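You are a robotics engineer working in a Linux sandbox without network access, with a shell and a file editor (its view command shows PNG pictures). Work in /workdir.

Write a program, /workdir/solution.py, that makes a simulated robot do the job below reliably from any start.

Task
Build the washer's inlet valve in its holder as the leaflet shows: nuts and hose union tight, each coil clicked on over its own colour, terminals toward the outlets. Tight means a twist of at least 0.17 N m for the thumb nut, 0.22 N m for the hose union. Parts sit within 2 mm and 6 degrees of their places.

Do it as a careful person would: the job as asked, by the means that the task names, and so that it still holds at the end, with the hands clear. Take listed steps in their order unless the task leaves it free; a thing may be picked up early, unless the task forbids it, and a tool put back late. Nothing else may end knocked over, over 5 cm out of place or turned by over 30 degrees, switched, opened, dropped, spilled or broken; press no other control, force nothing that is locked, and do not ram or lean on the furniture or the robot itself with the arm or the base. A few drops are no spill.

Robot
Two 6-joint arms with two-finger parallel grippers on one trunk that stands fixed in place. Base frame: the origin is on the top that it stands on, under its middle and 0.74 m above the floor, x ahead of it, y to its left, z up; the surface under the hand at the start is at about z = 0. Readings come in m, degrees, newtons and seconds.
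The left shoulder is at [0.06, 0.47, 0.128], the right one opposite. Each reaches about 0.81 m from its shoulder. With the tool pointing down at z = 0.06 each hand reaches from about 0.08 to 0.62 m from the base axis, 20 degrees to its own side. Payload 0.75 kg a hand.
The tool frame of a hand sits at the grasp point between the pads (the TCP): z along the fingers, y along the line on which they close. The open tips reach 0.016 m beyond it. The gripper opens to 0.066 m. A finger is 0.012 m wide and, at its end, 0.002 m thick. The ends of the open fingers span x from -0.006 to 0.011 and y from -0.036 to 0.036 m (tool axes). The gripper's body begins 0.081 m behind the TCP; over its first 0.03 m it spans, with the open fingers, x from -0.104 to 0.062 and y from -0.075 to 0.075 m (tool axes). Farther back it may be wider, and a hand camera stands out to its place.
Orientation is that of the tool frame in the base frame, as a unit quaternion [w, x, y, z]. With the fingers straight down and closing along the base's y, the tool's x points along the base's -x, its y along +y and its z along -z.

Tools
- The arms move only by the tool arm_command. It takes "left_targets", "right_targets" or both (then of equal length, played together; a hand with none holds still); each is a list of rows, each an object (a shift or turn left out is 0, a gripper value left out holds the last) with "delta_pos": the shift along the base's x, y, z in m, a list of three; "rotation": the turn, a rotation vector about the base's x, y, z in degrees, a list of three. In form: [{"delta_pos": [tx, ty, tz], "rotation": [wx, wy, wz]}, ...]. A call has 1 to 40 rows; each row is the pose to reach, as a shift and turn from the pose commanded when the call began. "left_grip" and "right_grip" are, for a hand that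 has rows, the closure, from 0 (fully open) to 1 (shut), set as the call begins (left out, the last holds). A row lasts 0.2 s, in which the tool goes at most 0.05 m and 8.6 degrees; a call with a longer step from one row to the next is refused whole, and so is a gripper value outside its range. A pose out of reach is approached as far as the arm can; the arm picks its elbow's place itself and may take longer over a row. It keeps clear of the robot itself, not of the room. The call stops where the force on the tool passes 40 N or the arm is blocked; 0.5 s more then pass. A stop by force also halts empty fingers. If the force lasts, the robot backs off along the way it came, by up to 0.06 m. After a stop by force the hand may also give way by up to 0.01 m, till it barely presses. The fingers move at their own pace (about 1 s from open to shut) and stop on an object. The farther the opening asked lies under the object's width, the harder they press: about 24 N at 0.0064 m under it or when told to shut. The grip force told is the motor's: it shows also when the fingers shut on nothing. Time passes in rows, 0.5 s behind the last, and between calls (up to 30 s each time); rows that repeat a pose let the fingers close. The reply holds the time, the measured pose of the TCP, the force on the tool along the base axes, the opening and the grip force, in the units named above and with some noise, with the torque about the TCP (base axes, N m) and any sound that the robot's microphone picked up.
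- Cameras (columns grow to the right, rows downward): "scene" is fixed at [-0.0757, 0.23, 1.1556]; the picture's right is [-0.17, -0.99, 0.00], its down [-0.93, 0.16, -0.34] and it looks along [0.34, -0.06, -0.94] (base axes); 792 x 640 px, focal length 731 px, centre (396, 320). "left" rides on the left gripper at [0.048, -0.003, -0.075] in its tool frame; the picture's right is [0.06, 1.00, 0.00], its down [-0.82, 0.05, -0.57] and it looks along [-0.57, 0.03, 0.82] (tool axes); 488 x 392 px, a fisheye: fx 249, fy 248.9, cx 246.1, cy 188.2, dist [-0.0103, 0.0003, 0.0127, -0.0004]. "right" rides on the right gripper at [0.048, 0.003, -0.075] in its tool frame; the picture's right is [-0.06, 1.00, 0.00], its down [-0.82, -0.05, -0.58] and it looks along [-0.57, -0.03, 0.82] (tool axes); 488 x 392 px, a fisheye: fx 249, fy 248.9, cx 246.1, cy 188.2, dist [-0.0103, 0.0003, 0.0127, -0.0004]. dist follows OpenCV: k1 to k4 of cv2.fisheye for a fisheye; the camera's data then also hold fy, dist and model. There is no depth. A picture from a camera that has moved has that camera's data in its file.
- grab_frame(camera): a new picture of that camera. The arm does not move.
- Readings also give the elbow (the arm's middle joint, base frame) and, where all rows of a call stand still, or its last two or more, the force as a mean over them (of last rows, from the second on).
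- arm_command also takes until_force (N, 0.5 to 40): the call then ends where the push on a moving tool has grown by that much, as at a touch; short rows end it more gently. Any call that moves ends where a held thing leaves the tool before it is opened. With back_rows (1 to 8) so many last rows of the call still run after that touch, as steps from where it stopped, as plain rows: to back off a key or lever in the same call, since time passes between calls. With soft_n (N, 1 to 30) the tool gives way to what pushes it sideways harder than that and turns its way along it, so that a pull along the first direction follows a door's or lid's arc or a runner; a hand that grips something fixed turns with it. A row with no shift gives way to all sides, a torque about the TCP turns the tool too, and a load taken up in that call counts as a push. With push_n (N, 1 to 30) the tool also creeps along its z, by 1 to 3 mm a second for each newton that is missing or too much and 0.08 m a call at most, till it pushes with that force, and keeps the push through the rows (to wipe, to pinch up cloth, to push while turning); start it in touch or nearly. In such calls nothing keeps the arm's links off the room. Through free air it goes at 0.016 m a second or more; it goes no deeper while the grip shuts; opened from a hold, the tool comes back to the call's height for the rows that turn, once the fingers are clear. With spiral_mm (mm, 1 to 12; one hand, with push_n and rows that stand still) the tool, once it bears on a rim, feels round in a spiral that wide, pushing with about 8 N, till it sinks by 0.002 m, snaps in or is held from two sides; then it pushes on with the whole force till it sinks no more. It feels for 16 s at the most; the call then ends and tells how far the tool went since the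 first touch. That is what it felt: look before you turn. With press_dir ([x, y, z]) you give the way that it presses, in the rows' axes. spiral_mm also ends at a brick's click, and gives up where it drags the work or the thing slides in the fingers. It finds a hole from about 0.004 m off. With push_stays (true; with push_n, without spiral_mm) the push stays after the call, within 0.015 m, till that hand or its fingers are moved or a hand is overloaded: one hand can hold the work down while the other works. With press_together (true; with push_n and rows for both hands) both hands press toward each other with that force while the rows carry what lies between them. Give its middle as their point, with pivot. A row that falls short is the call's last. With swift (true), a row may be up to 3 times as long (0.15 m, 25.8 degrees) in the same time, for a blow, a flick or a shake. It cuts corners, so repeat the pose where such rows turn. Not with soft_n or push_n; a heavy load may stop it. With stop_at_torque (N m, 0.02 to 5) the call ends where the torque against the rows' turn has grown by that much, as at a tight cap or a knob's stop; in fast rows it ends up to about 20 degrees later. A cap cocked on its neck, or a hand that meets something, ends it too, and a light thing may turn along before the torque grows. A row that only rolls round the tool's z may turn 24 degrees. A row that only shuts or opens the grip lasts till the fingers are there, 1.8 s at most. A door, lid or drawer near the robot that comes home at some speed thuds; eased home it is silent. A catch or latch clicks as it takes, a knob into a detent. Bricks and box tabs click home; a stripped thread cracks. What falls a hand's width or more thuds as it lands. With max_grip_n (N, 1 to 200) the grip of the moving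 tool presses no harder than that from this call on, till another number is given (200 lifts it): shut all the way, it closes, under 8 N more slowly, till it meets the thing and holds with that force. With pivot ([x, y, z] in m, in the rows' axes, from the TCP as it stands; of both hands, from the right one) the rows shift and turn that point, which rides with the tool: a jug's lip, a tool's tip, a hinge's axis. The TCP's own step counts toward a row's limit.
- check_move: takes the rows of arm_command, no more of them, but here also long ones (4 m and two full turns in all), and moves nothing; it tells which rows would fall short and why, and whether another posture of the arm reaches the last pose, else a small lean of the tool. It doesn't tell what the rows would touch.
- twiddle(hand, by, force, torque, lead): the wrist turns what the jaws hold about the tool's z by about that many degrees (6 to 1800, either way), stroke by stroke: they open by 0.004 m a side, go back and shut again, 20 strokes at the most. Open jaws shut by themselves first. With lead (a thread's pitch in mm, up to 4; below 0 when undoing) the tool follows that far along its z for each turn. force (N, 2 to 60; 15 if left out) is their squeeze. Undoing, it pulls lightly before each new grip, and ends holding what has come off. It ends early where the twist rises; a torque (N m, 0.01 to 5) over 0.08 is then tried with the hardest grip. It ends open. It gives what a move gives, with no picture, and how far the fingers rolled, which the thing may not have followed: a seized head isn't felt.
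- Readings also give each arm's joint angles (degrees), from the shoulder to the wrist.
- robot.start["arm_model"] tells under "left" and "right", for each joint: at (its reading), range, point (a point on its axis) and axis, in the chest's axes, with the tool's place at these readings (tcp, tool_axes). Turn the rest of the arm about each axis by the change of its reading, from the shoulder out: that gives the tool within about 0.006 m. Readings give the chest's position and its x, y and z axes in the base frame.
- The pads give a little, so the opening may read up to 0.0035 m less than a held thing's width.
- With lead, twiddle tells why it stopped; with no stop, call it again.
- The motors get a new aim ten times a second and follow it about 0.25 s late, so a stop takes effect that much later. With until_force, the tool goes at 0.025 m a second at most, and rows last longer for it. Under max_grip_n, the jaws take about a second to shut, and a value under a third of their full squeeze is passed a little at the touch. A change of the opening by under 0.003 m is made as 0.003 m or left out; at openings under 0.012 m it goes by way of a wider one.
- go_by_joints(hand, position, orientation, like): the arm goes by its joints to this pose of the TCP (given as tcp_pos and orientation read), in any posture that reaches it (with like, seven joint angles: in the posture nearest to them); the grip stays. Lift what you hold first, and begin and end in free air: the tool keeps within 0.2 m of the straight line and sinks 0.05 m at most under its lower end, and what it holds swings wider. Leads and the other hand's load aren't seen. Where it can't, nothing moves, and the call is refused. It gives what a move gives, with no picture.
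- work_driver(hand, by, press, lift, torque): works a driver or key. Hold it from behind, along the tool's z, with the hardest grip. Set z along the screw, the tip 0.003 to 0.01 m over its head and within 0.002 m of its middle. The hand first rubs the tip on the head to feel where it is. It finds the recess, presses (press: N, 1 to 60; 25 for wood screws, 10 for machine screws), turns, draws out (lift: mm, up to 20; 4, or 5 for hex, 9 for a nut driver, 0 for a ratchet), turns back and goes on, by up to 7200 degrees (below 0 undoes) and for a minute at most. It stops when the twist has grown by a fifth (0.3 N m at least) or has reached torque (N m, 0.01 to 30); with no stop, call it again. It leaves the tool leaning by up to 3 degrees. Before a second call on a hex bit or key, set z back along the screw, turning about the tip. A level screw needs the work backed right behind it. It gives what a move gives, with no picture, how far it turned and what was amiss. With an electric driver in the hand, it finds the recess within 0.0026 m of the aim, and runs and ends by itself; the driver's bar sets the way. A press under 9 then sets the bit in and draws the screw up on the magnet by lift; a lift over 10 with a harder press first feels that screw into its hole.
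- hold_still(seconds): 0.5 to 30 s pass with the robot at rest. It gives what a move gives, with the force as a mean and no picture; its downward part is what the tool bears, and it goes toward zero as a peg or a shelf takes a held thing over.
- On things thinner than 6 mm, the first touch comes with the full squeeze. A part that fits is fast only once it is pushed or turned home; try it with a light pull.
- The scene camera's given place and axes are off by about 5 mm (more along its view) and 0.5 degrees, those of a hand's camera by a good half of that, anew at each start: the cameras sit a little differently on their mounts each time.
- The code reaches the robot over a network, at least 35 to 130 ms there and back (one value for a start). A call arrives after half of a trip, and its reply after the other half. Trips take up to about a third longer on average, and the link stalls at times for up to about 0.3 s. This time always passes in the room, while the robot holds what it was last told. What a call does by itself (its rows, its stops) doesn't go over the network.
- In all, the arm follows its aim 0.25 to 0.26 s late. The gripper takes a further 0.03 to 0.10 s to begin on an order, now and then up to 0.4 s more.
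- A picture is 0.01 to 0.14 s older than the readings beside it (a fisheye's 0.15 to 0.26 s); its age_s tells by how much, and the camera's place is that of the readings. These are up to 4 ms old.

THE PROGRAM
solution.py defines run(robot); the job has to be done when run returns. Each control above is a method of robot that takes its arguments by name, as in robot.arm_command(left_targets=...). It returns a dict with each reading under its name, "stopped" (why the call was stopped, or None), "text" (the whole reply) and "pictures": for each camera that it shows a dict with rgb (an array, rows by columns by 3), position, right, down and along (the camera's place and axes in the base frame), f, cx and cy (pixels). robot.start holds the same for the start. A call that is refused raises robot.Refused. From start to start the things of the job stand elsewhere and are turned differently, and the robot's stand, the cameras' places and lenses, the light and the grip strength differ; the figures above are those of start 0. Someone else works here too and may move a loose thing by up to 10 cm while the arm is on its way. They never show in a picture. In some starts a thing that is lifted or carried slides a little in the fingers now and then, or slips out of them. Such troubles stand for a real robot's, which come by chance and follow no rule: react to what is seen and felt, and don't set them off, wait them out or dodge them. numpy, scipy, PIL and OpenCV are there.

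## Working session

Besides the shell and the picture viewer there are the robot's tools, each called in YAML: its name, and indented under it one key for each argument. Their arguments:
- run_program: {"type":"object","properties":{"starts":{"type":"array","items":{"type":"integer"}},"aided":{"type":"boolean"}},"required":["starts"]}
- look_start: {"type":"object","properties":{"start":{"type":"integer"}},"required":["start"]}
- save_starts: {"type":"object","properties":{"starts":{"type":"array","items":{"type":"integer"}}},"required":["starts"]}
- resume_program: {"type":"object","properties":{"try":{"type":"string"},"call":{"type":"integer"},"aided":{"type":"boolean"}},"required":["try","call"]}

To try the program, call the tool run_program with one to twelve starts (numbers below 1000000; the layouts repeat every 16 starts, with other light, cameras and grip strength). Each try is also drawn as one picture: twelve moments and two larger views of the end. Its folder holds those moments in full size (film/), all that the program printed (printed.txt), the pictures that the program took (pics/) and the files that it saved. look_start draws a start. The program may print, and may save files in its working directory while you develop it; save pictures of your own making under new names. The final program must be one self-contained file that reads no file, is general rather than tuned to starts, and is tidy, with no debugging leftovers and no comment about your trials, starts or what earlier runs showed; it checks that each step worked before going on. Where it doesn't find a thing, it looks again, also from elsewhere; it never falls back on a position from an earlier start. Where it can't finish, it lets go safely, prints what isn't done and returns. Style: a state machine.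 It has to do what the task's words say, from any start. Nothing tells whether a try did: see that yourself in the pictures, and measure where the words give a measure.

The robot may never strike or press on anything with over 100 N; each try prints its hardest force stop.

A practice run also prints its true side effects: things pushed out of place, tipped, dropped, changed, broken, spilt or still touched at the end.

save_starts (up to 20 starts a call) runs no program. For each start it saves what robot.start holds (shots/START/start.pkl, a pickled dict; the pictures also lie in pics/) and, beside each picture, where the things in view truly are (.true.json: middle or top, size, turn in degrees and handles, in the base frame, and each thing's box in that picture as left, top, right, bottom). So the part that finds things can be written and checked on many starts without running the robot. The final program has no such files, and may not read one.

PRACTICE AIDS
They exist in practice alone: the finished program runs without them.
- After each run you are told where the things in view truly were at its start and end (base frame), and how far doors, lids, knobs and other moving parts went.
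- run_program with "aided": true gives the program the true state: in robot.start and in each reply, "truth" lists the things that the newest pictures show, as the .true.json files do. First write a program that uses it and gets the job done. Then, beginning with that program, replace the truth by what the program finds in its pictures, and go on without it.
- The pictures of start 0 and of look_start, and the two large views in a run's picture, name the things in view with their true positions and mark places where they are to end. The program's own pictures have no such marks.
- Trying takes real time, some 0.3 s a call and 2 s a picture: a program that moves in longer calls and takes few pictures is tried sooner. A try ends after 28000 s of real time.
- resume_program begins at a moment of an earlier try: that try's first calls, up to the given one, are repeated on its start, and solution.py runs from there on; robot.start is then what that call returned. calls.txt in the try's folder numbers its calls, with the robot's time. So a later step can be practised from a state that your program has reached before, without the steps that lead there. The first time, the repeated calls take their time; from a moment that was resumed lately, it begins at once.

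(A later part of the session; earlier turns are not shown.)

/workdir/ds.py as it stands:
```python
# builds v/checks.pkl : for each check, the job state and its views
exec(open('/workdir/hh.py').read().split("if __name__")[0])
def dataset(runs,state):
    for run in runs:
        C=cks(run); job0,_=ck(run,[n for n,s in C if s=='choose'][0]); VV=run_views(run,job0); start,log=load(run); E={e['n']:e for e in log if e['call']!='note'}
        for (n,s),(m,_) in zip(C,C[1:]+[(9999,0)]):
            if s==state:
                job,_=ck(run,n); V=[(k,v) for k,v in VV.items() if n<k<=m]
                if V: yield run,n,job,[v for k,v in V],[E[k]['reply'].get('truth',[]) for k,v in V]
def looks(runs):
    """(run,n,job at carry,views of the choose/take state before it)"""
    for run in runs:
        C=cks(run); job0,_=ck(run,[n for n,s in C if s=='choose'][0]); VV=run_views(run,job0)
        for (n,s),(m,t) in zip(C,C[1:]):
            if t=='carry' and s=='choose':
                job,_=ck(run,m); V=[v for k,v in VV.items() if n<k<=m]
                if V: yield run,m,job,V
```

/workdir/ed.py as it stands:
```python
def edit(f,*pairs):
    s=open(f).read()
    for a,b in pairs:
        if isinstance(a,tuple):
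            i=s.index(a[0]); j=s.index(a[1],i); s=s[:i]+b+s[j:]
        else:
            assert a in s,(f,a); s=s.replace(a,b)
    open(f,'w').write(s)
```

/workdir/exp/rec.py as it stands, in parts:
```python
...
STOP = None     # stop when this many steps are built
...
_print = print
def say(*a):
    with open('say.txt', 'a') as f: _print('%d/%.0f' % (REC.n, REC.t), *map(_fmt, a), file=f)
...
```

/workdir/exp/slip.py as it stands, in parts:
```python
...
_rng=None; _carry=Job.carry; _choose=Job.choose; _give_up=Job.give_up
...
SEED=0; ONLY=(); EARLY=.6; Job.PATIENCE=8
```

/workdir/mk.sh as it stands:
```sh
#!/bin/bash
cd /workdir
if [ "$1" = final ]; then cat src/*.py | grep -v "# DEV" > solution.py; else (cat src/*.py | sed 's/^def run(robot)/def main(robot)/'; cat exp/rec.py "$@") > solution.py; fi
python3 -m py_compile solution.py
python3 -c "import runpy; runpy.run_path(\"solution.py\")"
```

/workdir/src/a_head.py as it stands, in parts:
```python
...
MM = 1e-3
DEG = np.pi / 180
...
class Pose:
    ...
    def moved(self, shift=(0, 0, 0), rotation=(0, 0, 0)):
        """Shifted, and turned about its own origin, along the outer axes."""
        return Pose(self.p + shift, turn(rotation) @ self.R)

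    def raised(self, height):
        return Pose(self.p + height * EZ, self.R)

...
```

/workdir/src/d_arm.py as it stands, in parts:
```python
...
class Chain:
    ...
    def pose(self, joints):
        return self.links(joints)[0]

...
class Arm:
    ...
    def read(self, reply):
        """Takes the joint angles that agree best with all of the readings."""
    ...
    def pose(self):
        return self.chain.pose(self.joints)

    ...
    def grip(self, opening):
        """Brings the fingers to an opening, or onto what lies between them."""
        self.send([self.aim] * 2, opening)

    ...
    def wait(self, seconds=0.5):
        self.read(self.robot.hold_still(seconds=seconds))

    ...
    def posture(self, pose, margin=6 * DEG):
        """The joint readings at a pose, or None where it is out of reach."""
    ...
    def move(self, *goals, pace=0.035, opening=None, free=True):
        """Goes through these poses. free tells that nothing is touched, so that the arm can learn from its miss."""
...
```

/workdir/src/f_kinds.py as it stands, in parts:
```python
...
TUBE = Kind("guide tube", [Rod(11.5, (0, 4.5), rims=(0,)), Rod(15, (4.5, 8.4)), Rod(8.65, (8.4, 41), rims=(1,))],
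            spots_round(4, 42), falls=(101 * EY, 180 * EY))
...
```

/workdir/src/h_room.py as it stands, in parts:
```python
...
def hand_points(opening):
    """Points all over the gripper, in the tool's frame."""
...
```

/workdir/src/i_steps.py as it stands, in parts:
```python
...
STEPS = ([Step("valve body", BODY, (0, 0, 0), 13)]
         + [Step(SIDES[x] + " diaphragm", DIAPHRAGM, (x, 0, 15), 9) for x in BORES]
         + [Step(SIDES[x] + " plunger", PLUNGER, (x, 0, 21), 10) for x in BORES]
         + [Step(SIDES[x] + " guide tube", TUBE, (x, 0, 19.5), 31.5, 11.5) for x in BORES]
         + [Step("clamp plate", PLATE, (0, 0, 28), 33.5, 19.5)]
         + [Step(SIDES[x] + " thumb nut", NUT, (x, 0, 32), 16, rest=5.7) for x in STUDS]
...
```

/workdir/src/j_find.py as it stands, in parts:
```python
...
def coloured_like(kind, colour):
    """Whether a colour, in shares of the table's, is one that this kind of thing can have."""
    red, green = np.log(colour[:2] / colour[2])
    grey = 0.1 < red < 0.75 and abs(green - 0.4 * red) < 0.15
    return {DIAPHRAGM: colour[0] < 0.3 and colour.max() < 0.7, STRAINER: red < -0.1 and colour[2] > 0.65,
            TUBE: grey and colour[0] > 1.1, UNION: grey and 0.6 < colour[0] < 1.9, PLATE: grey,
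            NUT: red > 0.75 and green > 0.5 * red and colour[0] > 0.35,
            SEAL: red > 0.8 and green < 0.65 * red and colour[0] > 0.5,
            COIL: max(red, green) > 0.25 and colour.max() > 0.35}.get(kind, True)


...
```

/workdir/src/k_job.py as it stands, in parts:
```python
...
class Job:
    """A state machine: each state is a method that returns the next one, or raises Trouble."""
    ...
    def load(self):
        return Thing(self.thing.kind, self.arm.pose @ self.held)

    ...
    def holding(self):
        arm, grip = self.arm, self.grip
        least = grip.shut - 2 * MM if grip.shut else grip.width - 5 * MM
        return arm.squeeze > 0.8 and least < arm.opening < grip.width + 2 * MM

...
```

```bash
cd /workdir; cat > /tmp/e1.py <<'EOF'
exec(open('/workdir/ed.py').read())
edit('src/j_find.py',
('''TUBE: grey and colour[0] > 1.1,''','''PLUNGER: -0.2 < red < 0.95 and colour[2] > 0.45,
            TUBE: grey and colour[0] > 1.1,'''))
edit('src/k_job.py',('''least < arm.opening < grip.width + 2 * MM''','''least < arm.opening < grip.width + 1 * MM'''))
EOF
python3 /tmp/e1.py; cat > exp/tip.py <<'EOF'
# dev: (after slip.py) let the thing fall askew near where it was taken
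def carry(s):
    global _rng
    if _rng is None: _rng=np.random.default_rng(SEED+int(abs(s.arms[0].told.tool.p[0])*1e6))
    done=s.__dict__.setdefault('slipped',[])
    if s.step.name in done or isinstance(s.grip,Pinch) or (ONLY and s.step.kind.name not in ONLY and s.step.name not in ONLY): return _carry(s)
    done.append(s.step.name); a=s.arm; p0=a.pose
    for k in range(60):
        ang=_rng.uniform(0,2*np.pi); d=_rng.uniform(.005,.04)
        g=p0.moved((d*np.cos(ang),d*np.sin(ang),_rng.uniform(.015,.04)),p0.R[:,1]*_rng.choice([-1,1])*_rng.uniform(20,40)*DEG)
        if a.posture(g) is not None and (g(hand_points(.02))[:,2].min()>.035): break
    a.move(p0.raised(.02),g); a.grip(s.grip.width+8*MM); a.wait(2.0)
    say('SLIP',s.step.name,a.pose.p*1000); _print(REC.n,'SLIP',s.step.name)
    s.troubles+=1
    return s.recover
carry.__name__='carry'; Job.carry=carry
_cp=checkpoint
def checkpoint(job,state):
    _cp(job,state)
    if STOP is not None and job.todo and STEPS.index(job.todo[0])>=STOP and state.__name__=='choose': raise Stop
EOF
cat > exp/x.py <<'EOF'
ONLY=('plunger',); STOP=7; Job.PATIENCE=7; SEED=2
EOF
./mk.sh exp/slip.py exp/tip.py exp/x.py
```

```text
(no output)
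```

run_program:
  starts: [55,56,57,58,59]
  aided: true

```text
start 55: the program ran to its end; ended at 1270 s after 635 calls; force stops 0; side effects: none; picture: runs/040_start55/film.png
truly, at the start (base frame, m): valve body middle [0.385, 0.274, 0.024], turned -76.0 degrees; diaphragm middle [0.141, 0.224, 0.008], turned -120.0 degrees; plunger middle [0.138, -0.057, 0.02], turned -76.0 degrees; guide tube middle [0.251, 0.264, 0.021], turned -93.0 degrees; diaphragm middle [0.105, 0.293, 0.008], turned -123.0 degrees; plunger middle [0.148, -0.096, 0.02], turned -76.0 degrees; guide tube middle [0.259, 0.332, 0.021], turned -80.0 degrees; diaphragm middle [0.187, 0.38, 0.008], turned -70.0 degrees; plunger middle [0.157, -0.134, 0.02], turned -76.0 degrees; guide tube middle [0.253, 0.412, 0.021], turned -85.0 degrees; clamp plate middle [0.49, -0.183, 0.016], turned -88.0 degrees; inlet strainer middle [0.115, 0.352, 0.014], turned -91.0 degrees; seal ring middle [0.168, -0.18, 0.025], turned -76.0 degrees; red coil middle [0.253, -0.237, 0.013], turned -100.0 degrees; yellow coil middle [0.301, -0.116, 0.013], turned -106.0 degrees; green coil middle [0.27, -0.18, 0.013], turned -93.0 degrees
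truly, at the end (base frame, m): valve body middle [0.259, 0.079, 0.036], turned -90.0 degrees; diaphragm middle [0.24, 0.119, 0.035], turned -105.0 degrees; plunger middle [0.138, -0.056, 0.02], turned -76.0 degrees; guide tube middle [0.251, 0.264, 0.021], turned -93.0 degrees; diaphragm middle [0.24, 0.079, 0.035], turned -126.0 degrees; plunger middle [0.148, -0.095, 0.02], turned -76.0 degrees; guide tube middle [0.259, 0.332, 0.021], turned -80.0 degrees; diaphragm middle [0.24, 0.039, 0.035], turned -113.0 degrees; plunger middle [0.397, -0.351, 0.015], turned -145.0 degrees; guide tube middle [0.253, 0.412, 0.021], turned -85.0 degrees; clamp plate middle [0.49, -0.183, 0.016], turned -88.0 degrees; inlet strainer middle [0.115, 0.352, 0.014], turned -91.0 degrees; seal ring middle [0.168, -0.18, 0.025], turned -76.0 degrees; red coil middle [0.253, -0.237, 0.013], turned -100.0 degrees; yellow coil middle [0.301, -0.116, 0.013], turned -106.0 degrees; green coil middle [0.27, -0.18, 0.013], turned -93.0 degrees
354 SLIP left plunger
632 left plunger: it is no longer where it was
632 GAVE UP left plunger

start 56: the program ran to its end; ended at 1452 s after 778 calls; force stops 0; side effects: none; picture: runs/040_start56/film.png
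truly, at the start (base frame, m): valve body middle [0.464, 0.284, 0.024], turned -94.0 degrees; diaphragm middle [0.175, 0.218, 0.008], turned -98.0 degrees; plunger middle [0.156, -0.075, 0.02], turned -73.0 degrees; guide tube middle [0.36, 0.235, 0.021], turned -75.0 degrees; diaphragm middle [0.236, 0.306, 0.008], turned -91.0 degrees; plunger middle [0.168, -0.113, 0.02], turned -73.0 degrees; guide tube middle [0.317, 0.323, 0.021], turned -77.0 degrees; diaphragm middle [0.191, 0.268, 0.008], turned -124.0 degrees; plunger middle [0.179, -0.151, 0.02], turned -73.0 degrees; guide tube middle [0.359, 0.387, 0.021], turned -102.0 degrees; clamp plate middle [0.534, -0.076, 0.016], turned -76.0 degrees; inlet strainer middle [0.189, 0.445, 0.014], turned -104.0 degrees; seal ring middle [0.193, -0.196, 0.025], turned -73.0 degrees; red coil middle [0.261, -0.111, 0.013], turned -86.0 degrees; yellow coil middle [0.327, -0.082, 0.013], turned -65.0 degrees; green coil middle [0.353, -0.144, 0.013], turned -115.0 degrees
truly, at the end (base frame, m): valve body middle [0.309, 0.081, 0.036], turned -90.0 degrees; diaphragm middle [0.291, 0.12, 0.035], turned -83.0 degrees; plunger middle [0.291, 0.081, 0.048], turned -114.0 degrees; guide tube middle [0.36, 0.235, 0.021], turned -75.0 degrees; diaphragm middle [0.291, 0.041, 0.035], turned -106.0 degrees; plunger middle [0.292, 0.12, 0.048], turned -45.0 degrees; guide tube middle [0.317, 0.323, 0.021], turned -77.0 degrees; diaphragm middle [0.291, 0.08, 0.035], turned -128.0 degrees; plunger middle [0.143, -0.145, 0.004], turned -154.0 degrees; guide tube middle [0.359, 0.387, 0.021], turned -102.0 degrees; clamp plate middle [0.534, -0.076, 0.016], turned -76.0 degrees; inlet strainer middle [0.189, 0.445, 0.014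], turned -104.0 degrees; seal ring middle [0.193, -0.196, 0.025], turned -74.0 degrees; red coil middle [0.261, -0.111, 0.013], turned -86.0 degrees; yellow coil middle [0.327, -0.082, 0.013], turned -65.0 degrees; green coil middle [0.353, -0.144, 0.013], turned -115.0 degrees
255 SLIP left plunger
368 SLIP middle plunger
563 right plunger: no hand can bring it from where it is
671 right plunger: no hand can bring it from where it is
778 right plunger: no hand can bring it from where it is
778 GAVE UP right plunger

start 57: the program ran to its end; ended at 1343 s after 688 calls; force stops 0; side effects: none; picture: runs/040_start57/film.png
truly, at the start (base frame, m): valve body middle [0.436, 0.335, 0.024], turned -92.0 degrees; diaphragm middle [0.268, 0.254, 0.008], turned -80.0 degrees; plunger middle [0.161, -0.014, 0.02], turned -99.0 degrees; guide tube middle [0.195, 0.199, 0.021], turned -100.0 degrees; diaphragm middle [0.194, 0.341, 0.008], turned -108.0 degrees; plunger middle [0.155, -0.054, 0.02], turned -99.0 degrees; guide tube middle [0.328, 0.301, 0.021], turned -88.0 degrees; diaphragm middle [0.24, 0.418, 0.008], turned -58.0 degrees; plunger middle [0.149, -0.093, 0.02], turned -99.0 degrees; guide tube middle [0.329, 0.381, 0.021], turned -100.0 degrees; clamp plate middle [0.52, -0.054, 0.016], turned -108.0 degrees; inlet strainer middle [0.215, 0.468, 0.014], turned -73.0 degrees; seal ring middle [0.141, -0.14, 0.025], turned -99.0 degrees; red coil middle [0.224, -0.179, 0.013], turned -63.0 degrees; yellow coil middle [0.342, -0.119, 0.013], turned -103.0 degrees; green coil middle [0.293, -0.193, 0.013], turned -110.0 degrees
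truly, at the end (base frame, m): valve body middle [0.309, 0.08, 0.036], turned -90.0 degrees; diaphragm middle [0.29, 0.12, 0.035], turned -91.0 degrees; plunger middle [0.398, -0.366, 0.015], turned 118.0 degrees; guide tube middle [0.195, 0.199, 0.021], turned -100.0 degrees; diaphragm middle [0.291, 0.08, 0.035], turned -128.0 degrees; plunger middle [0.291, 0.12, 0.048], turned -76.0 degrees; guide tube middle [0.328, 0.301, 0.021], turned -88.0 degrees; diaphragm middle [0.29, 0.039, 0.035], turned -102.0 degrees; plunger middle [0.291, 0.079, 0.048], turned -163.0 degrees; guide tube middle [0.329, 0.381, 0.021], turned -100.0 degrees; clamp plate middle [0.52, -0.054, 0.016], turned -108.0 degrees; inlet strainer middle [0.215, 0.468, 0.014], turned -73.0 degrees; seal ring middle [0.141, -0.134, 0.025], turned -99.0 degrees; red coil middle [0.224, -0.179, 0.013], turned -63.0 degrees; yellow coil middle [0.342, -0.119, 0.013], turned -103.0 degrees; green coil middle [0.293, -0.193, 0.013], turned -110.0 degrees
256 SLIP left plunger
360 SLIP middle plunger
445 right plunger: no hand can bring it from where it is
608 SLIP right plunger
685 GAVE UP right plunger

start 58: the program ran to its end; ended at 1421 s after 760 calls; force stops 0; side effects: none; picture: runs/040_start58/film.png
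truly, at the start (base frame, m): valve body middle [0.327, 0.325, 0.024], turned -97.0 degrees; diaphragm middle [0.137, 0.231, 0.008], turned -76.0 degrees; plunger middle [0.113, -0.155, 0.02], turned -64.0 degrees; guide tube middle [0.328, 0.178, 0.021], turned -121.0 degrees; diaphragm middle [0.086, 0.248, 0.008], turned -119.0 degrees; plunger middle [0.13, -0.191, 0.02], turned -64.0 degrees; guide tube middle [0.208, 0.326, 0.021], turned -99.0 degrees; diaphragm middle [0.183, 0.274, 0.008], turned -103.0 degrees; plunger middle [0.148, -0.227, 0.02], turned -64.0 degrees; guide tube middle [0.209, 0.414, 0.021], turned -71.0 degrees; clamp plate middle [0.443, -0.157, 0.016], turned -95.0 degrees; inlet strainer middle [0.025, 0.321, 0.014], turned -54.0 degrees; seal ring middle [0.168, -0.269, 0.025], turned -64.0 degrees; red coil middle [0.248, -0.259, 0.013], turned -76.0 degrees; yellow coil middle [0.337, -0.029, 0.013], turned -120.0 degrees; green coil middle [0.242, -0.146, 0.013], turned -75.0 degrees
truly, at the end (base frame, m): valve body middle [0.209, 0.08, 0.036], turned -90.0 degrees; diaphragm middle [0.191, 0.119, 0.035], turned -53.0 degrees; plunger middle [0.19, 0.039, 0.048], turned -39.0 degrees; guide tube middle [0.328, 0.178, 0.021], turned -121.0 degrees; diaphragm middle [0.19, 0.04, 0.035], turned -96.0 degrees; plunger middle [0.191, 0.119, 0.048], turned -30.0 degrees; guide tube middle [0.208, 0.326, 0.021], turned -99.0 degrees; diaphragm middle [0.191, 0.08, 0.035], turned -93.0 degrees; plunger middle [0.191, 0.081, 0.048], turned 69.0 degrees; guide tube middle [0.209, 0.414, 0.021], turned -71.0 degrees; clamp plate middle [0.443, -0.157, 0.016], turned -95.0 degrees; inlet strainer middle [0.025, 0.321, 0.014],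 turned -54.0 degrees; seal ring middle [0.167, -0.272, 0.025], turned -64.0 degrees; red coil middle [0.248, -0.259, 0.013], turned -76.0 degrees; yellow coil middle [0.337, -0.029, 0.013], turned -120.0 degrees; green coil middle [0.242, -0.146, 0.013], turned -75.0 degrees
175 left diaphragm: it slipped out of the fingers
273 SLIP left plunger
484 SLIP middle plunger
616 right plunger: the right arm was stopped: out of reach
742 right plunger: the right arm was stopped: out of reach

start 59: the program ran to its end; ended at 1383 s after 739 calls; force stops 0; side effects: none; picture: runs/040_start59/film.png
truly, at the start (base frame, m): valve body middle [0.279, 0.349, 0.024], turned -99.0 degrees; diaphragm middle [0.001, 0.173, 0.008], turned -82.0 degrees; plunger middle [0.009, -0.154, 0.02], turned -82.0 degrees; guide tube middle [0.276, 0.112, 0.021], turned -98.0 degrees; diaphragm middle [0.032, 0.218, 0.008], turned -112.0 degrees; plunger middle [0.015, -0.193, 0.02], turned -82.0 degrees; guide tube middle [0.151, 0.205, 0.021], turned -86.0 degrees; diaphragm middle [0.042, 0.316, 0.008], turned -80.0 degrees; plunger middle [0.02, -0.233, 0.02], turned -82.0 degrees; guide tube middle [0.045, 0.268, 0.021], turned -106.0 degrees; clamp plate middle [0.336, -0.268, 0.016], turned -69.0 degrees; inlet strainer middle [0.162, 0.314, 0.014], turned -102.0 degrees; seal ring middle [0.027, -0.279, 0.025], turned -82.0 degrees; red coil middle [0.159, -0.275, 0.013], turned -122.0 degrees; yellow coil middle [0.155, -0.163, 0.013], turned -105.0 degrees; green coil middle [0.092, -0.186, 0.013], turned -83.0 degrees
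truly, at the end (base frame, m): valve body middle [0.16, 0.029, 0.036], turned -90.0 degrees; diaphragm middle [0.14, 0.069, 0.035], turned -49.0 degrees; plunger middle [0.141, 0.068, 0.048], turned -60.0 degrees; guide tube middle [0.276, 0.112, 0.021], turned -98.0 degrees; diaphragm middle [0.14, 0.029, 0.035], turned -84.0 degrees; plunger middle [-0.122, -0.216, 0.015], turned -144.0 degrees; guide tube middle [0.151, 0.205, 0.021], turned -86.0 degrees; diaphragm middle [0.141, -0.011, 0.035], turned -55.0 degrees; plunger middle [0.14, 0.028, 0.048], turned -104.0 degrees; guide tube middle [0.045, 0.268, 0.021], turned -106.0 degrees; clamp plate middle [0.336, -0.268, 0.016], turned -69.0 degrees; inlet strainer middle [0.162, 0.314, 0.014], turned -102.0 degrees; seal ring middle [0.028, -0.284, 0.025], turned -81.0 degrees; red coil middle [0.159, -0.275, 0.013], turned -122.0 degrees; yellow coil middle [0.155, -0.163, 0.013], turned -105.0 degrees; green coil middle [0.092, -0.186, 0.013], turned -83.0 degrees
240 left plunger: the right arm was stopped: out of reach
285 SLIP middle plunger
295 middle plunger: the right arm was stopped: out of reach
521 right plunger: the right arm was stopped: out of reach
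524 right plunger: the right arm was stopped: out of reach
632 right plunger: not found
739 right plunger: not found
739 GAVE UP right plunger
```

```bash
cd /workdir; for r in 55 57; do echo "--- $r"; sed -n '/SLIP/,$p' runs/040_start$r/say.txt | grep -vE "hover|dip |body 0|covered" | cut -c1-190 | head -64; done
```

```text
--- 55
354/669 SLIP left plunger [ 162.71 -138.94   98.48]
370/700    cand plunger [ 164.2 -116.5   18.4] y-87.7 s0.43 89.72 0.43 [1.42 1.14 0.97]
370/700 found plunger [ 164.2 -116.5   18.4] y-87.7 s0.43
370/700 leads
379/731 SWING [30.0, 52.0, 31.0, -13.0, 115.0, -24.0] [20.0, 2.0, 115.0, 16.0, 44.0, -44.0]
478/915    cand plunger [156.9 483.9   3.5] y86.8 s0.47 90.00 0.52 [0.32 0.36 0.43]
478/915    cand plunger [  20.  -363.7    5.6] y-1.2 s0.48 88.67 0.48 [0.32 0.32 0.31]
478/915    cand plunger [156.5 483.9   3.4] y-92.8 s0.46 90.58 0.46 [0.31 0.34 0.42]
478/915    cand plunger [  61.2 -363.4    5.9] y-1.0 s0.43 89.77 0.43 [0.25 0.23 0.25]
478/915 KNOWN plunger [ 164.3 -116.6   18.4] y-87.4 s0.40 89.72 [('plunger', [0.165, -0.134, 0.018], 3.0, 90)]
478/915 == left plunger right 4.50 relay r 0.37 0.35 lean 46.00 42.00 tilt 89.72 1.72
487/966 look plunger [ 164.8 -116.8   18.5] y-87.1 s0.49 [0.5 -0.1 0.2 | -0.0 0.0 0.7]
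492/972 gripped 0 0.0058 33.50 0.22 False [0.3 0.4 0.0 | -0.0 -0.0 -0.1] [-0.1 0.1 -0.2 | 0.0 0.1 -0.0]
497/985 plunger 0.42 [1.2 0.2 -1.0 | 0.0 -0.0 -0.0]
497/985 in hand 0.48 0.52 0.0058 [0.0 0.1 0.5 | 0.0 0.7 -0.0] [-1.1 0.1 3.7 | 0.0 -9.3 -0.0]
501/992 down [5.6 3.2 1.8 | 0.9 -0.5 -0.6] [-2.4, -0.2, 7.1]
516/1021    cand plunger [ 396.5 -347.3   -0.1] y-0.0 s0.52 0.01099 0.57 [1.37 1.13 0.98]
516/1021    cand plunger [ 396.9 -347.3   -0.9] y0.0 s0.54 1.09 0.54 [1.38 1.13 0.99]
516/1021    cand plunger [ 464.  -517.1    2. ] y0.3 s0.44 89.46 0.44 [1.36 1.08 0.83]
516/1021 found plunger [ 396.5 -347.3   -0.1] y-0.0 s0.52 plunger [ 464.  -517.1    2. ] y0.3 s0.44
516/1021 leads
623/1216 forgot plunger [ 469.8 -516.5    2. ] y-0.6 s0.34
623/1216    cand plunger [  75.  -372.1    3.5] y0.1 s0.50 90.00 0.55 [0.33 0.35 0.34]
623/1216    cand plunger [  16.8 -369.1    3.6] y0.6 s0.45 90.00 0.50 [0.29 0.27 0.29]
623/1216    cand plunger [  71.  -363.8    5.3] y0.5 s0.48 88.85 0.48 [0.24 0.24 0.27]
623/1216    cand plunger [  18.3 -363.9    5.3] y-1.5 s0.47 89.60 0.47 [0.31 0.28 0.28]
623/1216 KNOWN plunger [ 396.5 -346.9   -0.1] y-0.0 s0.64 0.01917 [('plunger', [0.397, -0.351, 0.015], -145.0, 180)]
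623/1216 == left plunger right 1.50  r 0.36 0.62 lean 24.99 25.01 tilt 0.01917 0.09968
632/1265 look plunger [ 396.3 -347.    -0.1] y75.0 s0.33 [-0.2 -0.1 -0.1 | -0.0 -0.0 0.0]
632/1265 !! left plunger: it is no longer where it was
632/1265 GAVE UP
--- 57
256/466 SLIP left plunger [161.53  23.6   79.3 ]
271/493    cand plunger [171.7 -39.4  16.3] y95.7 s0.62 89.44 0.62 [1.47 1.1  0.89]
271/493    cand plunger [171.7 -39.1  19.8] y-84.8 s0.48 92.13 0.48 [1.48 1.14 0.96]
271/493 found plunger [171.7 -39.4  16.3] y95.7 s0.62
271/493 KNOWN plunger [151.6 -91.5   5. ] y81.9 s0.62 0.04486 [('plunger', [0.149, -0.092, 0.02], -99.0, 0)]
271/493 KNOWN plunger [157.1 -51.7   5. ] y81.9 s0.60 0.04667 [('plunger', [0.167, -0.026, 0.018], -174.0, 90), ('plunger', [0.155, -0.053, 0.02], -99.0, 0)]
271/493 KNOWN plunger [171.7 -39.4  16.3] y95.7 s0.62 89.44 [('plunger', [0.167, -0.026, 0.018], -174.0, 90)]
271/493 == left plunger right 7.22 relay r 0.44 0.34 lean 0.01106 8.538e-07 tilt 89.44 89.44
280/533 look plunger [171.  -39.1  16.4] y96.0 s0.50 [-0.7 0.3 0.1 | 0.0 -0.0 0.6]
287/542 gripped 1 0.0056 30.80 0.50 False [-0.2 0.1 -0.0 | -0.0 -0.0 -0.0] [-0.3 0.1 0.8 | 0.0 -0.4 -0.0]
291/551 plunger 0.46 [-0.1 0.1 -0.0 | 0.0 -0.0 -0.0]
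291/551 in hand 0.47 0.47 0.0056 [-0.1 0.0 0.2 | 0.0 -0.2 -0.0] [-0.1 0.0 0.2 | 0.0 -0.2 -0.0]
293/555 down [0.6 0.1 -1.5 | 0.0 -0.1 -0.0] [-2.7, -1.4, 0.9]
308/583    cand plunger [ 229.1 -517.4    3.5] y-179.6 s0.54 90.00 0.59 [1.98 1.42 1.05]
308/583    cand plunger [ 419.9 -515.6    3.4] y-179.6 s0.53 90.00 0.58 [2.04 1.41 0.98]
308/583    cand plunger [ 482.6 -515.     3.5] y-179.3 s0.52 90.00 0.57 [0.93 0.67 0.49]
308/583    cand plunger [ 227.4 -518.6    1.8] y179.8 s0.56 91.63 0.56 [1.98 1.41 1.05]
308/583 found plunger [ 229.1 -517.4    3.5] y-179.6 s0.54
308/583 KNOWN plunger [151.6 -91.5   5. ] y81.9 s0.62 0.04486 [('plunger', [0.149, -0.092, 0.02], -99.0, 0)]
308/583 KNOWN plunger [157.1 -51.7   5. ] y81.9 s0.60 0.04667 [('plunger', [0.155, -0.053, 0.02], -99.0, 0)]
308/583 KNOWN plunger [ 229.1 -517.4    3.5] y-179.6 s0.54 90.00 []
308/583 == left plunger left 0.63  r 0.53 0.42 lean 0.04667 0.07808 tilt 0.04667 0.07808
317/612 look plunger [157.4 -50.3   5. ] y-83.1 s0.62 [0.3 1.3 -0.0 | 0.0 -0.0 0.0]
323/619 gripped 2 0.0056 30.40 0.38 False [0.4 0.1 -0.0 | 0.0 0.0 0.0] [0.0 0.0 0.2 | 0.0 0.2 -0.0]
327/626 plunger 0.54 [-0.1 0.0 -0.0 | 0.0 -0.0 -0.0]
327/626 in hand 0.58 0.58 0.0056 [-0.2 0.1 -0.0 | 0.0 -0.4 0.0] [-0.2 0.1 -0.0 | 0.0 -0.4 0.0]
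330/631 down [0.2 0.8 -0.9 | 0.1 -0.0 -0.1] [-2.8, 2.4, 0.7]
340/641 == middle plunger left 1.12  r 0.57 0.45 lean 0.04486 0.0768 tilt 0.04486 0.0768
348/655 look plunger [151.8 -88.6   5. ] y-8.1 s0.58 [0.2 2.9 0.0 | 0.0 -0.0 0.0]
356/665 gripped 4 0.0056 30.50 0.43 False [-0.2 0.3 0.0 | 0.0 0.0 0.0] [0.1 0.0 0.1 | 0.0 -0.1 -0.0]
360/673 SLIP middle plunger [138.98 -95.34  94.36]
376/704 forgot seal [ 144.6 -138.1   21.9] y0.0 s0.26
376/704    cand seal [ 144.6 -131.8   21.9] y0.0 s0.71 0.003686 0.86 [2.17 0.86 0.39]
376/704 found seal [ 144.6 -131.8   21.9] y0.0 s0.71
376/704    cand plunger [ 79.  -80.    3.5] y-14.0 s0.51 90.00 0.56 [1.53 1.2  1.02]
376/704    cand plunger [ 78.1 -81.3   1.4] y-12.1 s0.51 88.65 0.51 [1.53 1.18 0.99]
376/704 found plunger [ 79.  -80.    3.5] y-14.0 s0.51
376/704 KNOWN plunger [ 229.1 -517.4    3.5] y-179.6 s0.54 90.00 []
376/704 KNOWN plunger [ 79.  -80.    3.5] y-14.0 s0.51 90.00 [('plunger', [0.09, -0.086, 0.004], -104.0, 90)]
376/704 == middle plunger right 4.17 relay r 0.39 0.30 lean 42.00 46.00 tilt 90.00 2.00
384/737 look plunger [ 78.8 -81.    3.3] y166.2 s0.36 [-0.2 -1.0 -0.2 | 0.0 0.0 -0.4]
388/742 gripped 0 0.0056 29.80 0.37 False [-0.0 0.2 0.0 | 0.0 0.0 -0.5] [-0.1 0.0 -0.1 | 0.0 -0.3 0.0]
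393/756 plunger 0.41 [-0.1 0.0 -0.0 | 0.0 0.1 0.0]
393/756 in hand 0.46 0.53 0.0056 [-0.1 0.0 0.6 | 0.0 0.5 0.0] [-4.8 0.0 -0.5 | 0.0 -9.8 0.0]
398/764 down [-1.5 -0.5 -0.1 | -0.3 0.8 0.2] [-3.9, -1.9, 9.5]
413/793    cand plunger [ 317.5 -314.1   -0. ] y-0.0 s0.61 0.01345 0.66 [1.81 1.38 1.13]
413/793    cand plunger [ 317.5 -314.    -1. ] y-0.0 s0.63 0.81 0.63 [1.82 1.38 1.13]
413/793    cand plunger [ 170.7 -438.4    3.5] y-89.3 s0.49 90.00 0.54 [0.13 0.14 0.17]
413/793    cand plunger [ 415.8 -356.9    3.5] y17.3 s0.48 90.00 0.53 [1.02 0.83 0.73]
413/793 found plunger [ 317.5 -314.1   -0. ] y-0.0 s0.61
413/793 KNOWN plunger [ 229.1 -517.4    3.5] y-179.6 s0.54 90.00 []
413/793 KNOWN plunger [ 317.5 -314.1   -0. ] y-0.0 s0.61 0.01345 [('plunger', [0.312, -0.318, 0.015], 137.0, 0)]
413/793 == middle plunger right 0.99  r 0.30 0.60 lean 14.99 14.97 tilt 0.01345 0.0768
421/819 look plunger [ 317.3 -313.9   -0.1] y-0.0 s0.57 [-0.2 0.2 -0.1 | -0.0 -0.0 -0.0]
425/823 gripped 0 0.0056 29.70 0.54 False [0.3 0.3 -0.0 | -0.0 -0.0 0.0] [-0.7 0.1 0.8 | 0.0 -0.4 -0.0]
429/832 plunger 0.54 [-0.6 0.1 0.2 | 0.0 -0.0 -0.0]
429/832 in hand 0.64 0.64 0.0056 [-0.3 0.0 1.0 | 0.0 -0.1 -0.0] [-0.3 0.0 1.0 | 0.0 -0.1 -0.0]
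435/842 down [0.6 -0.1 -1.0 | 0.2 0.2 -0.0] [1.0, 4.5, 0.0]
445/853 !! right plunger: no hand can bring it from where it is
552/1039 forgot plunger [ 224.4 -516.     3.5] y180.0 s0.33
552/1039    cand plunger [ 388.2 -364.7    3.5] y-161.8 s0.61 90.00 0.66 [0.73 0.64 0.61]
552/1039    cand plunger [ 387.2 -366.3    3. ] y-161.0 s0.60 90.41 0.60 [0.74 0.65 0.62]
552/1039    cand plunger [  24.7 -365.6    3.5] y0.5 s0.47 90.00 0.52 [0.32 0.34 0.38]
552/1039    cand plunger [316.3 147.   13.2] y-89.9 s0.45 88.26 0.45 [0.64 0.32 0.12]
```

```bash
cd /workdir; echo "--- 55 survey"; head -16 runs/040_start55/say.txt | cut -c1-200; for r in 58 59; do echo "--- $r"; sed -n '/== left plunger/,$p' runs/040_start$r/say.txt | grep -E "==|!!|SLIP|KNOWN|SWING|look|found|leads" | cut -c1-170 | head -60; done; echo "--- 56";  sed -n '/SLIP middle/,$p' runs/040_start56/say.txt | grep -E "==|!!|SLIP|KNOWN|SWING|look|found|leads" | cut -c1-170 | head -24
```

```text
--- 55 survey
108/194 found holder [252.3  82.8  -0.4] y-89.7 s0.63
108/194 found body [362.5 273.3   0.1] y-75.7 s0.64
108/194 found clamp plate [ 489.5 -177.3   14. ] y92.4 s0.55
108/194 found rack [ 151.9 -117.1    0.2] y103.9 s0.64
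108/194 found seal [ 166.6 -177.3   22. ] y0.0 s0.49
108/194 found coil [ 303.2 -114.1    0.1] y-104.8 s0.70 coil [ 273.  -176.9   -0.1] y-92.9 s0.70 coil [ 255.9 -234.7   -0. ] y-100.0 s0.66
108/194 found hose union [ 359.2 -103.3   -0. ] y-0.0 s0.45
108/194 found thumb nut [477.2 -55.1   0. ] y-0.0 s0.71 thumb nut [454.3  -1.3   0.1] y-0.0 s0.72
108/194 found guide tube [254.8 334.9  -0.1] y-0.0 s0.71 guide tube [248.6 415.4  -0. ] y0.0 s0.70 guide tube [247.4 267.    0. ] y-0.0 s0.67
108/194 found diaphragm [137.5 225.9  -0. ] y0.0 s0.71 diaphragm [101.4 295.4  -0. ] y0.0 s0.69 diaphragm [182.6 382.2  -0.1] y0.0 s0.66
108/194 found strainer [110.7 354.4   0.2] y-0.0 s0.58
108/194 found plunger [ 155.3 -132.2    5.1] y103.9 s0.45
215/410 forgot plunger [ 155.5 -131.9    4.9] y103.9 s0.37
215/410    cand plunger [ 155.6 -131.8    5. ] y103.8 s0.43 0.12 0.58 [1.55 1.25 1.09]
215/410    cand plunger [  17.3 -369.2    3.5] y0.8 s0.44 90.00 0.49 [0.28 0.27 0.3 ]
215/410    cand plunger [157.3 514.1   3.4] y90.4 s0.44 90.00 0.49 [0.2  0.22 0.26]
--- 58
252/448 == left plunger right 1.35  r 0.32 0.60 lean 15.02 15.04 tilt 0.05111 0.10
261/467 look plunger [ 114.6 -153.7    5. ] y41.1 s0.46 [-0.3 0.7 0.0 | -0.0 0.0 0.0]
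273/484 SLIP left plunger [ 107.43 -156.55   89.78]
288/509 leads
395/706 found plunger [ 101.7 -163.6   16.9] y-134.0 s0.60
395/706 KNOWN plunger [ 149.5 -226.4    4.9] y116.1 s0.60 0.05313 [('plunger', [0.148, -0.227, 0.02], -64.0, 0)]
395/706 KNOWN plunger [ 132.3 -190.4    4.9] y116.1 s0.66 0.0494 [('plunger', [0.13, -0.191, 0.02], -64.0, 0)]
395/706 KNOWN plunger [ 101.7 -163.6   16.9] y-134.0 s0.60 90.50 [('plunger', [0.11, -0.153, 0.018], -47.0, 90)]
395/706 == left plunger right 9.03 relay r 0.31 0.34 lean 0.002603 0 tilt 90.50 90.50
404/755 look plunger [ 100.4 -163.5   16.9] y-134.9 s0.46 [-1.3 0.1 0.0 | 0.0 -0.0 -1.7]
433/804 found plunger [ 377.6 -343.5    3.5] y-160.3 s0.62
433/804 KNOWN plunger [ 149.5 -226.4    4.9] y116.1 s0.60 0.05313 [('plunger', [0.148, -0.227, 0.02], -64.0, 0)]
433/804 KNOWN plunger [ 132.3 -190.4    4.9] y116.1 s0.66 0.0494 [('plunger', [0.13, -0.191, 0.02], -64.0, 0)]
433/804 KNOWN plunger [ 377.6 -343.5    3.5] y-160.3 s0.62 90.00 [('plunger', [0.389, -0.34, 0.004], -69.0, 90)]
433/804 == left plunger right 1.37  r 0.29 0.60 lean 15.02 15.04 tilt 0.0494 0.10
441/832 look plunger [ 132.3 -190.1    4.9] y41.1 s0.50 [-0.0 0.3 0.0 | 0.0 0.0 0.0]
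468/867 == middle plunger right 1.35  r 0.26 0.57 lean 15.01 15.02 tilt 0.05313 0.10
476/883 look plunger [ 149.7 -228.     4.8] y26.1 s0.58 [0.2 -1.5 -0.0 | -0.0 -0.0 -0.0]
484/895 SLIP middle plunger [ 156.41 -187.6    79.97]
499/921 found plunger [ 162.  -184.9   16.4] y24.9 s0.56
499/921 KNOWN plunger [ 377.6 -343.5    3.5] y-160.3 s0.62 90.00 [('plunger', [0.389, -0.34, 0.004], -69.0, 90)]
499/921 KNOWN plunger [ 162.  -184.9   16.4] y24.9 s0.56 90.31 [('plunger', [0.146, -0.191, 0.017], -66.0, 90)]
499/921 == middle plunger right 6.44 relay r 0.30 0.35 lean 40.00 48.00 tilt 90.31 2.31
507/955 look plunger [ 161.9 -182.6   16.4] y25.1 s0.52 [-0.0 2.3 -0.1 | -0.0 -0.0 0.4]
539/1010 found plunger [ 173.1 -133.    -0. ] y0.0 s0.58
539/1010 KNOWN plunger [ 377.6 -343.5    3.5] y-160.3 s0.62 90.00 [('plunger', [0.389, -0.34, 0.004], -69.0, 90)]
539/1010 KNOWN plunger [ 173.1 -133.    -0. ] y0.0 s0.58 0.009316 [('plunger', [0.171, -0.133, 0.015], 128.0, 0)]
539/1010 == middle plunger right 1.06  r 0.36 0.57 lean 0.009316 0.10 tilt 0.009316 0.10
547/1039 look plunger [ 173.1 -132.7   -0.2] y60.0 s0.43 [0.0 0.3 -0.1 | 0.0 -0.0 0.0]
579/1080 == right plunger right 2.33 relay r 0.34 0.33 lean 34.00 54.00 tilt 90.00 2.00
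587/1095 look plunger [ 378.9 -345.     3.4] y-158.6 s0.37 [1.2 -1.5 -0.1 | -0.0 0.0 0.7]
616/1145 !! right plunger: the right arm was stopped: out of reach
625/1156 SWING [29.0, 52.0, 32.0, -8.0, 115.0, -29.0] [19.0, 2.0, 114.0, 21.0, 46.0, -49.0]
724/1338 found seal [ 169.6 -271.3   21.9] y0.0 s0.72
724/1338 found plunger [  20.3 -145.5   -0. ] y0.0 s0.78
724/1338 KNOWN plunger [  20.3 -145.5   -0. ] y0.0 s0.78 0.014 [('plunger', [0.019, -0.145, 0.015], -24.0, 0)]
724/1338 == right plunger right 0.35  r 0.33 0.53 lean 0.014 0.09929 tilt 0.014 0.09929
733/1386 look plunger [  20.2 -145.5    0.1] y90.0 s0.54 [-0.2 -0.0 0.1 | 0.0 0.0 0.0]
742/1398 !! right plunger: the right arm was stopped: out of reach
--- 59
223/410 == left plunger right 0.66  r 0.32 0.55 lean 0.05278 0.11 tilt 0.05278 0.11
232/431 look plunger [  15.1 -153.7    5. ] y99.2 s0.54 [-1.0 0.2 -0.0 | 0.0 -0.0 -0.0]
240/441 !! left plunger: the right arm was stopped: out of reach
266/476 == middle plunger right 0.63  r 0.28 0.51 lean 0.05421 0.11 tilt 0.05421 0.11
274/491 look plunger [  21.5 -195.8    5. ] y99.2 s0.52 [-1.1 -2.3 -0.0 | 0.0 -0.0 -0.0]
285/508 SLIP middle plunger [  33.29 -167.35   92.22]
295/526 !! middle plunger: the right arm was stopped: out of reach
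402/708 found plunger [  41.9 -186.    16.8] y-75.8 s0.63
402/708 KNOWN plunger [  28.8 -236.3    5. ] y99.2 s0.51 0.05219 [('plunger', [0.021, -0.236, 0.02], -81.0, 0)]
402/708 KNOWN plunger [  41.9 -186.    16.8] y-75.8 s0.63 91.05 [('plunger', [0.027, -0.173, 0.018], 14.0, 90)]
402/708 == middle plunger right 11.04 relay r 0.28 0.33 lean 0.007785 2.091e-06 tilt 91.05 91.05
411/758 look plunger [  38.  -187.    16.9] y-76.0 s0.46 [-3.9 -1.0 0.1 | 0.0 -0.0 -0.4]
438/804 found plunger [ 239.4 -195.8    3.5] y57.2 s0.55
438/804 KNOWN plunger [  28.8 -236.3    5. ] y99.2 s0.51 0.05219 [('plunger', [0.021, -0.236, 0.02], -81.0, 0)]
438/804 KNOWN plunger [ 239.4 -195.8    3.5] y57.2 s0.55 90.00 [('plunger', [0.239, -0.185, 0.004], 147.0, 90)]
438/804 == middle plunger right 2.51 relay r 0.33 0.31 lean 34.00 54.00 tilt 90.00 2.00
446/832 look plunger [ 236.  -193.3    3.5] y57.4 s0.41 [-3.5 2.5 0.0 | -0.0 0.0 0.5]
475/889 found plunger [-115.  -217.8   -0. ] y-0.0 s0.63
475/889 KNOWN plunger [  28.8 -236.3    5. ] y99.2 s0.51 0.05219 [('plunger', [0.021, -0.236, 0.02], -81.0, 0)]
475/889 KNOWN plunger [-115.  -217.8   -0. ] y-0.0 s0.63 0.01581 [('plunger', [-0.122, -0.216, 0.015], -144.0, 180)]
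475/889 == middle plunger right 0.63  r 0.24 0.51 lean 0.05219 0.11 tilt 0.05219 0.11
483/915 look plunger [  28.5 -236.3    5.1] y99.2 s0.52 [-0.3 0.0 0.0 | -0.0 -0.0 0.0]
520/962 == right plunger right 0.35  r 0.31 0.47 lean 0.01581 0.11 tilt 0.01581 0.11
521/966 !! right plunger: the right arm was stopped: out of reach
524/969 !! right plunger: the right arm was stopped: out of reach
533/981 SWING [30.0, 52.0, 31.0, -11.0, 118.0, -26.0] [20.0, 2.0, 114.0, 18.0, 48.0, -45.0]
632/1163 !! right plunger: not found
739/1383 !! right plunger: not found
--- 56
368/674 SLIP middle plunger [ 156.3  -147.1    84.32]
383/702 found plunger [ 151.6 -160.1    3.6] y115.7 s0.48
383/702 leads
490/905 found plunger [ 375.8 -354.9    3.5] y-161.4 s0.52
490/905 KNOWN plunger [ 151.8 -160.     3.8] y116.1 s0.54 89.97 [('plunger', [0.143, -0.145, 0.004], -154.0, 90)]
490/905 KNOWN plunger [ 375.8 -354.9    3.5] y-161.4 s0.52 90.00 [('plunger', [0.39, -0.345, 0.003], -70.0, 90)]
490/905 == middle plunger right 2.13 relay r 0.34 0.35 lean 34.00 54.00 tilt 90.00 2.00
499/952 look plunger [ 376.6 -352.7    3.6] y20.3 s0.44 [0.8 2.2 0.1 | 0.0 -0.0 1.3]
530/1006 found plunger [ 378.3 -313.8   -0.1] y-0.0 s0.60
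530/1006 KNOWN plunger [ 151.8 -160.     3.8] y116.1 s0.54 89.97 [('plunger', [0.143, -0.145, 0.004], -154.0, 90)]
530/1006 KNOWN plunger [ 378.3 -313.8   -0.1] y-0.0 s0.60 0.0144 [('plunger', [0.378, -0.311, 0.015], 171.0, 0)]
530/1006 == middle plunger right 0.97  r 0.35 0.59 lean 15.01 14.95 tilt 0.0144 0.05318
538/1030 look plunger [ 378.4 -312.9   -0.1] y-15.0 s0.43 [0.2 0.9 0.0 | -0.0 -0.0 -0.0]
563/1065 !! right plunger: no hand can bring it from where it is
572/1078 SWING [28.0, 52.0, 32.0, -5.0, 114.0, -30.0] [18.0, 2.0, 115.0, 25.0, 45.0, -49.0]
671/1259 KNOWN plunger [ 151.7 -160.     3.9] y115.8 s0.51 89.97 [('plunger', [0.143, -0.145, 0.004], -154.0, 90)]
671/1259 !! right plunger: no hand can bring it from where it is
778/1452 KNOWN plunger [ 151.6 -159.6    4. ] y116.0 s0.55 89.96 [('plunger', [0.143, -0.145, 0.004], -154.0, 90)]
778/1452 !! right plunger: no hand can bring it from where it is
```

View /workdir/runs/040_start59/film.png

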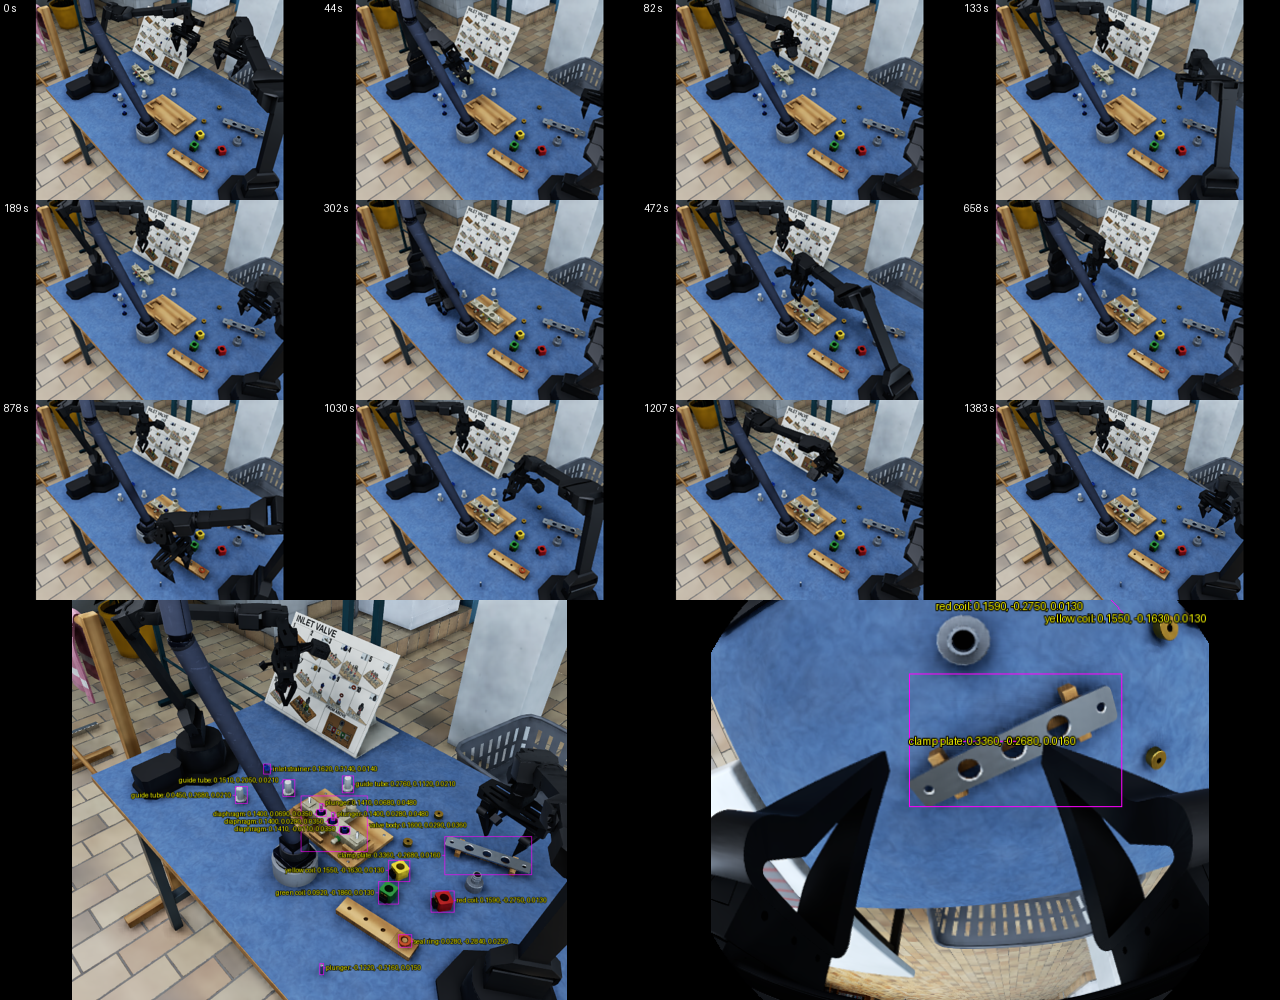

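```bash
cd /workdir; cat > t21.py <<'EOF'
exec(open('/workdir/ds.py').read())
say=lambda *a:_print(*map(_fmt,a))
np.set_printoptions(precision=3,suppress=True,linewidth=200)
for run in sys.argv[1:]:
    start,log=load(run); sc=start['pictures']['scene']['position']; prev=None; out=[]
    for e in log:
        if e['call']=='note': continue
        r=e['reply']
        if e['call']=='arm_command' and ('out of reach' in r['text'] or r['stopped'] and 'torque' not in r['stopped']):
            side='left' if 'left_targets' in e['args'] else 'right'
            out.append((e['n'],side,len(e['args'][side+'_targets']),np.array(prev[side+'_tcp_pos']),'->',np.array(prev[side+'_tcp_pos'])+e['args'][side+'_targets'][-1]['delta_pos'],'got',np.array(r[side+'_tcp_pos']),[l[:260] for l in r['text'].split('\n') if not l.startswith(('left','right','chest','time'))]))
        if 'left_tcp_pos' in r: prev=r
    _print(run,'scene',np.array(sc))
    for o in out: _print('   ',*o)
EOF
python3 t21.py $(ls runs | grep -E "^0(3[3-9]|40)") 2>&1 | cut -c1-480
```

```text
033_start38 scene [-0.276 -0.574  0.674]
033_start39 scene [-0.431  0.908  1.092]
033_start40 scene [0.174 1.062 0.567]
033_start41 scene [-0.292  0.968  1.069]
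034_start41 scene [-0.292  0.968  1.069]
034_start42 scene [-0.342 -0.546  0.655]
034_start43 scene [-0.38  -0.535  0.833]
034_start54 scene [-0.292  0.859  1.181]
Traceback (most recent call last):
  File "/workdir/t21.py", line 5, in <module>
    start,log=load(run); sc=start['pictures']['scene']['position']; prev=None; out=[]
                            ~~~~~~~~~~~~~~~~~^^^^^^^^^
KeyError: 'scene'
```

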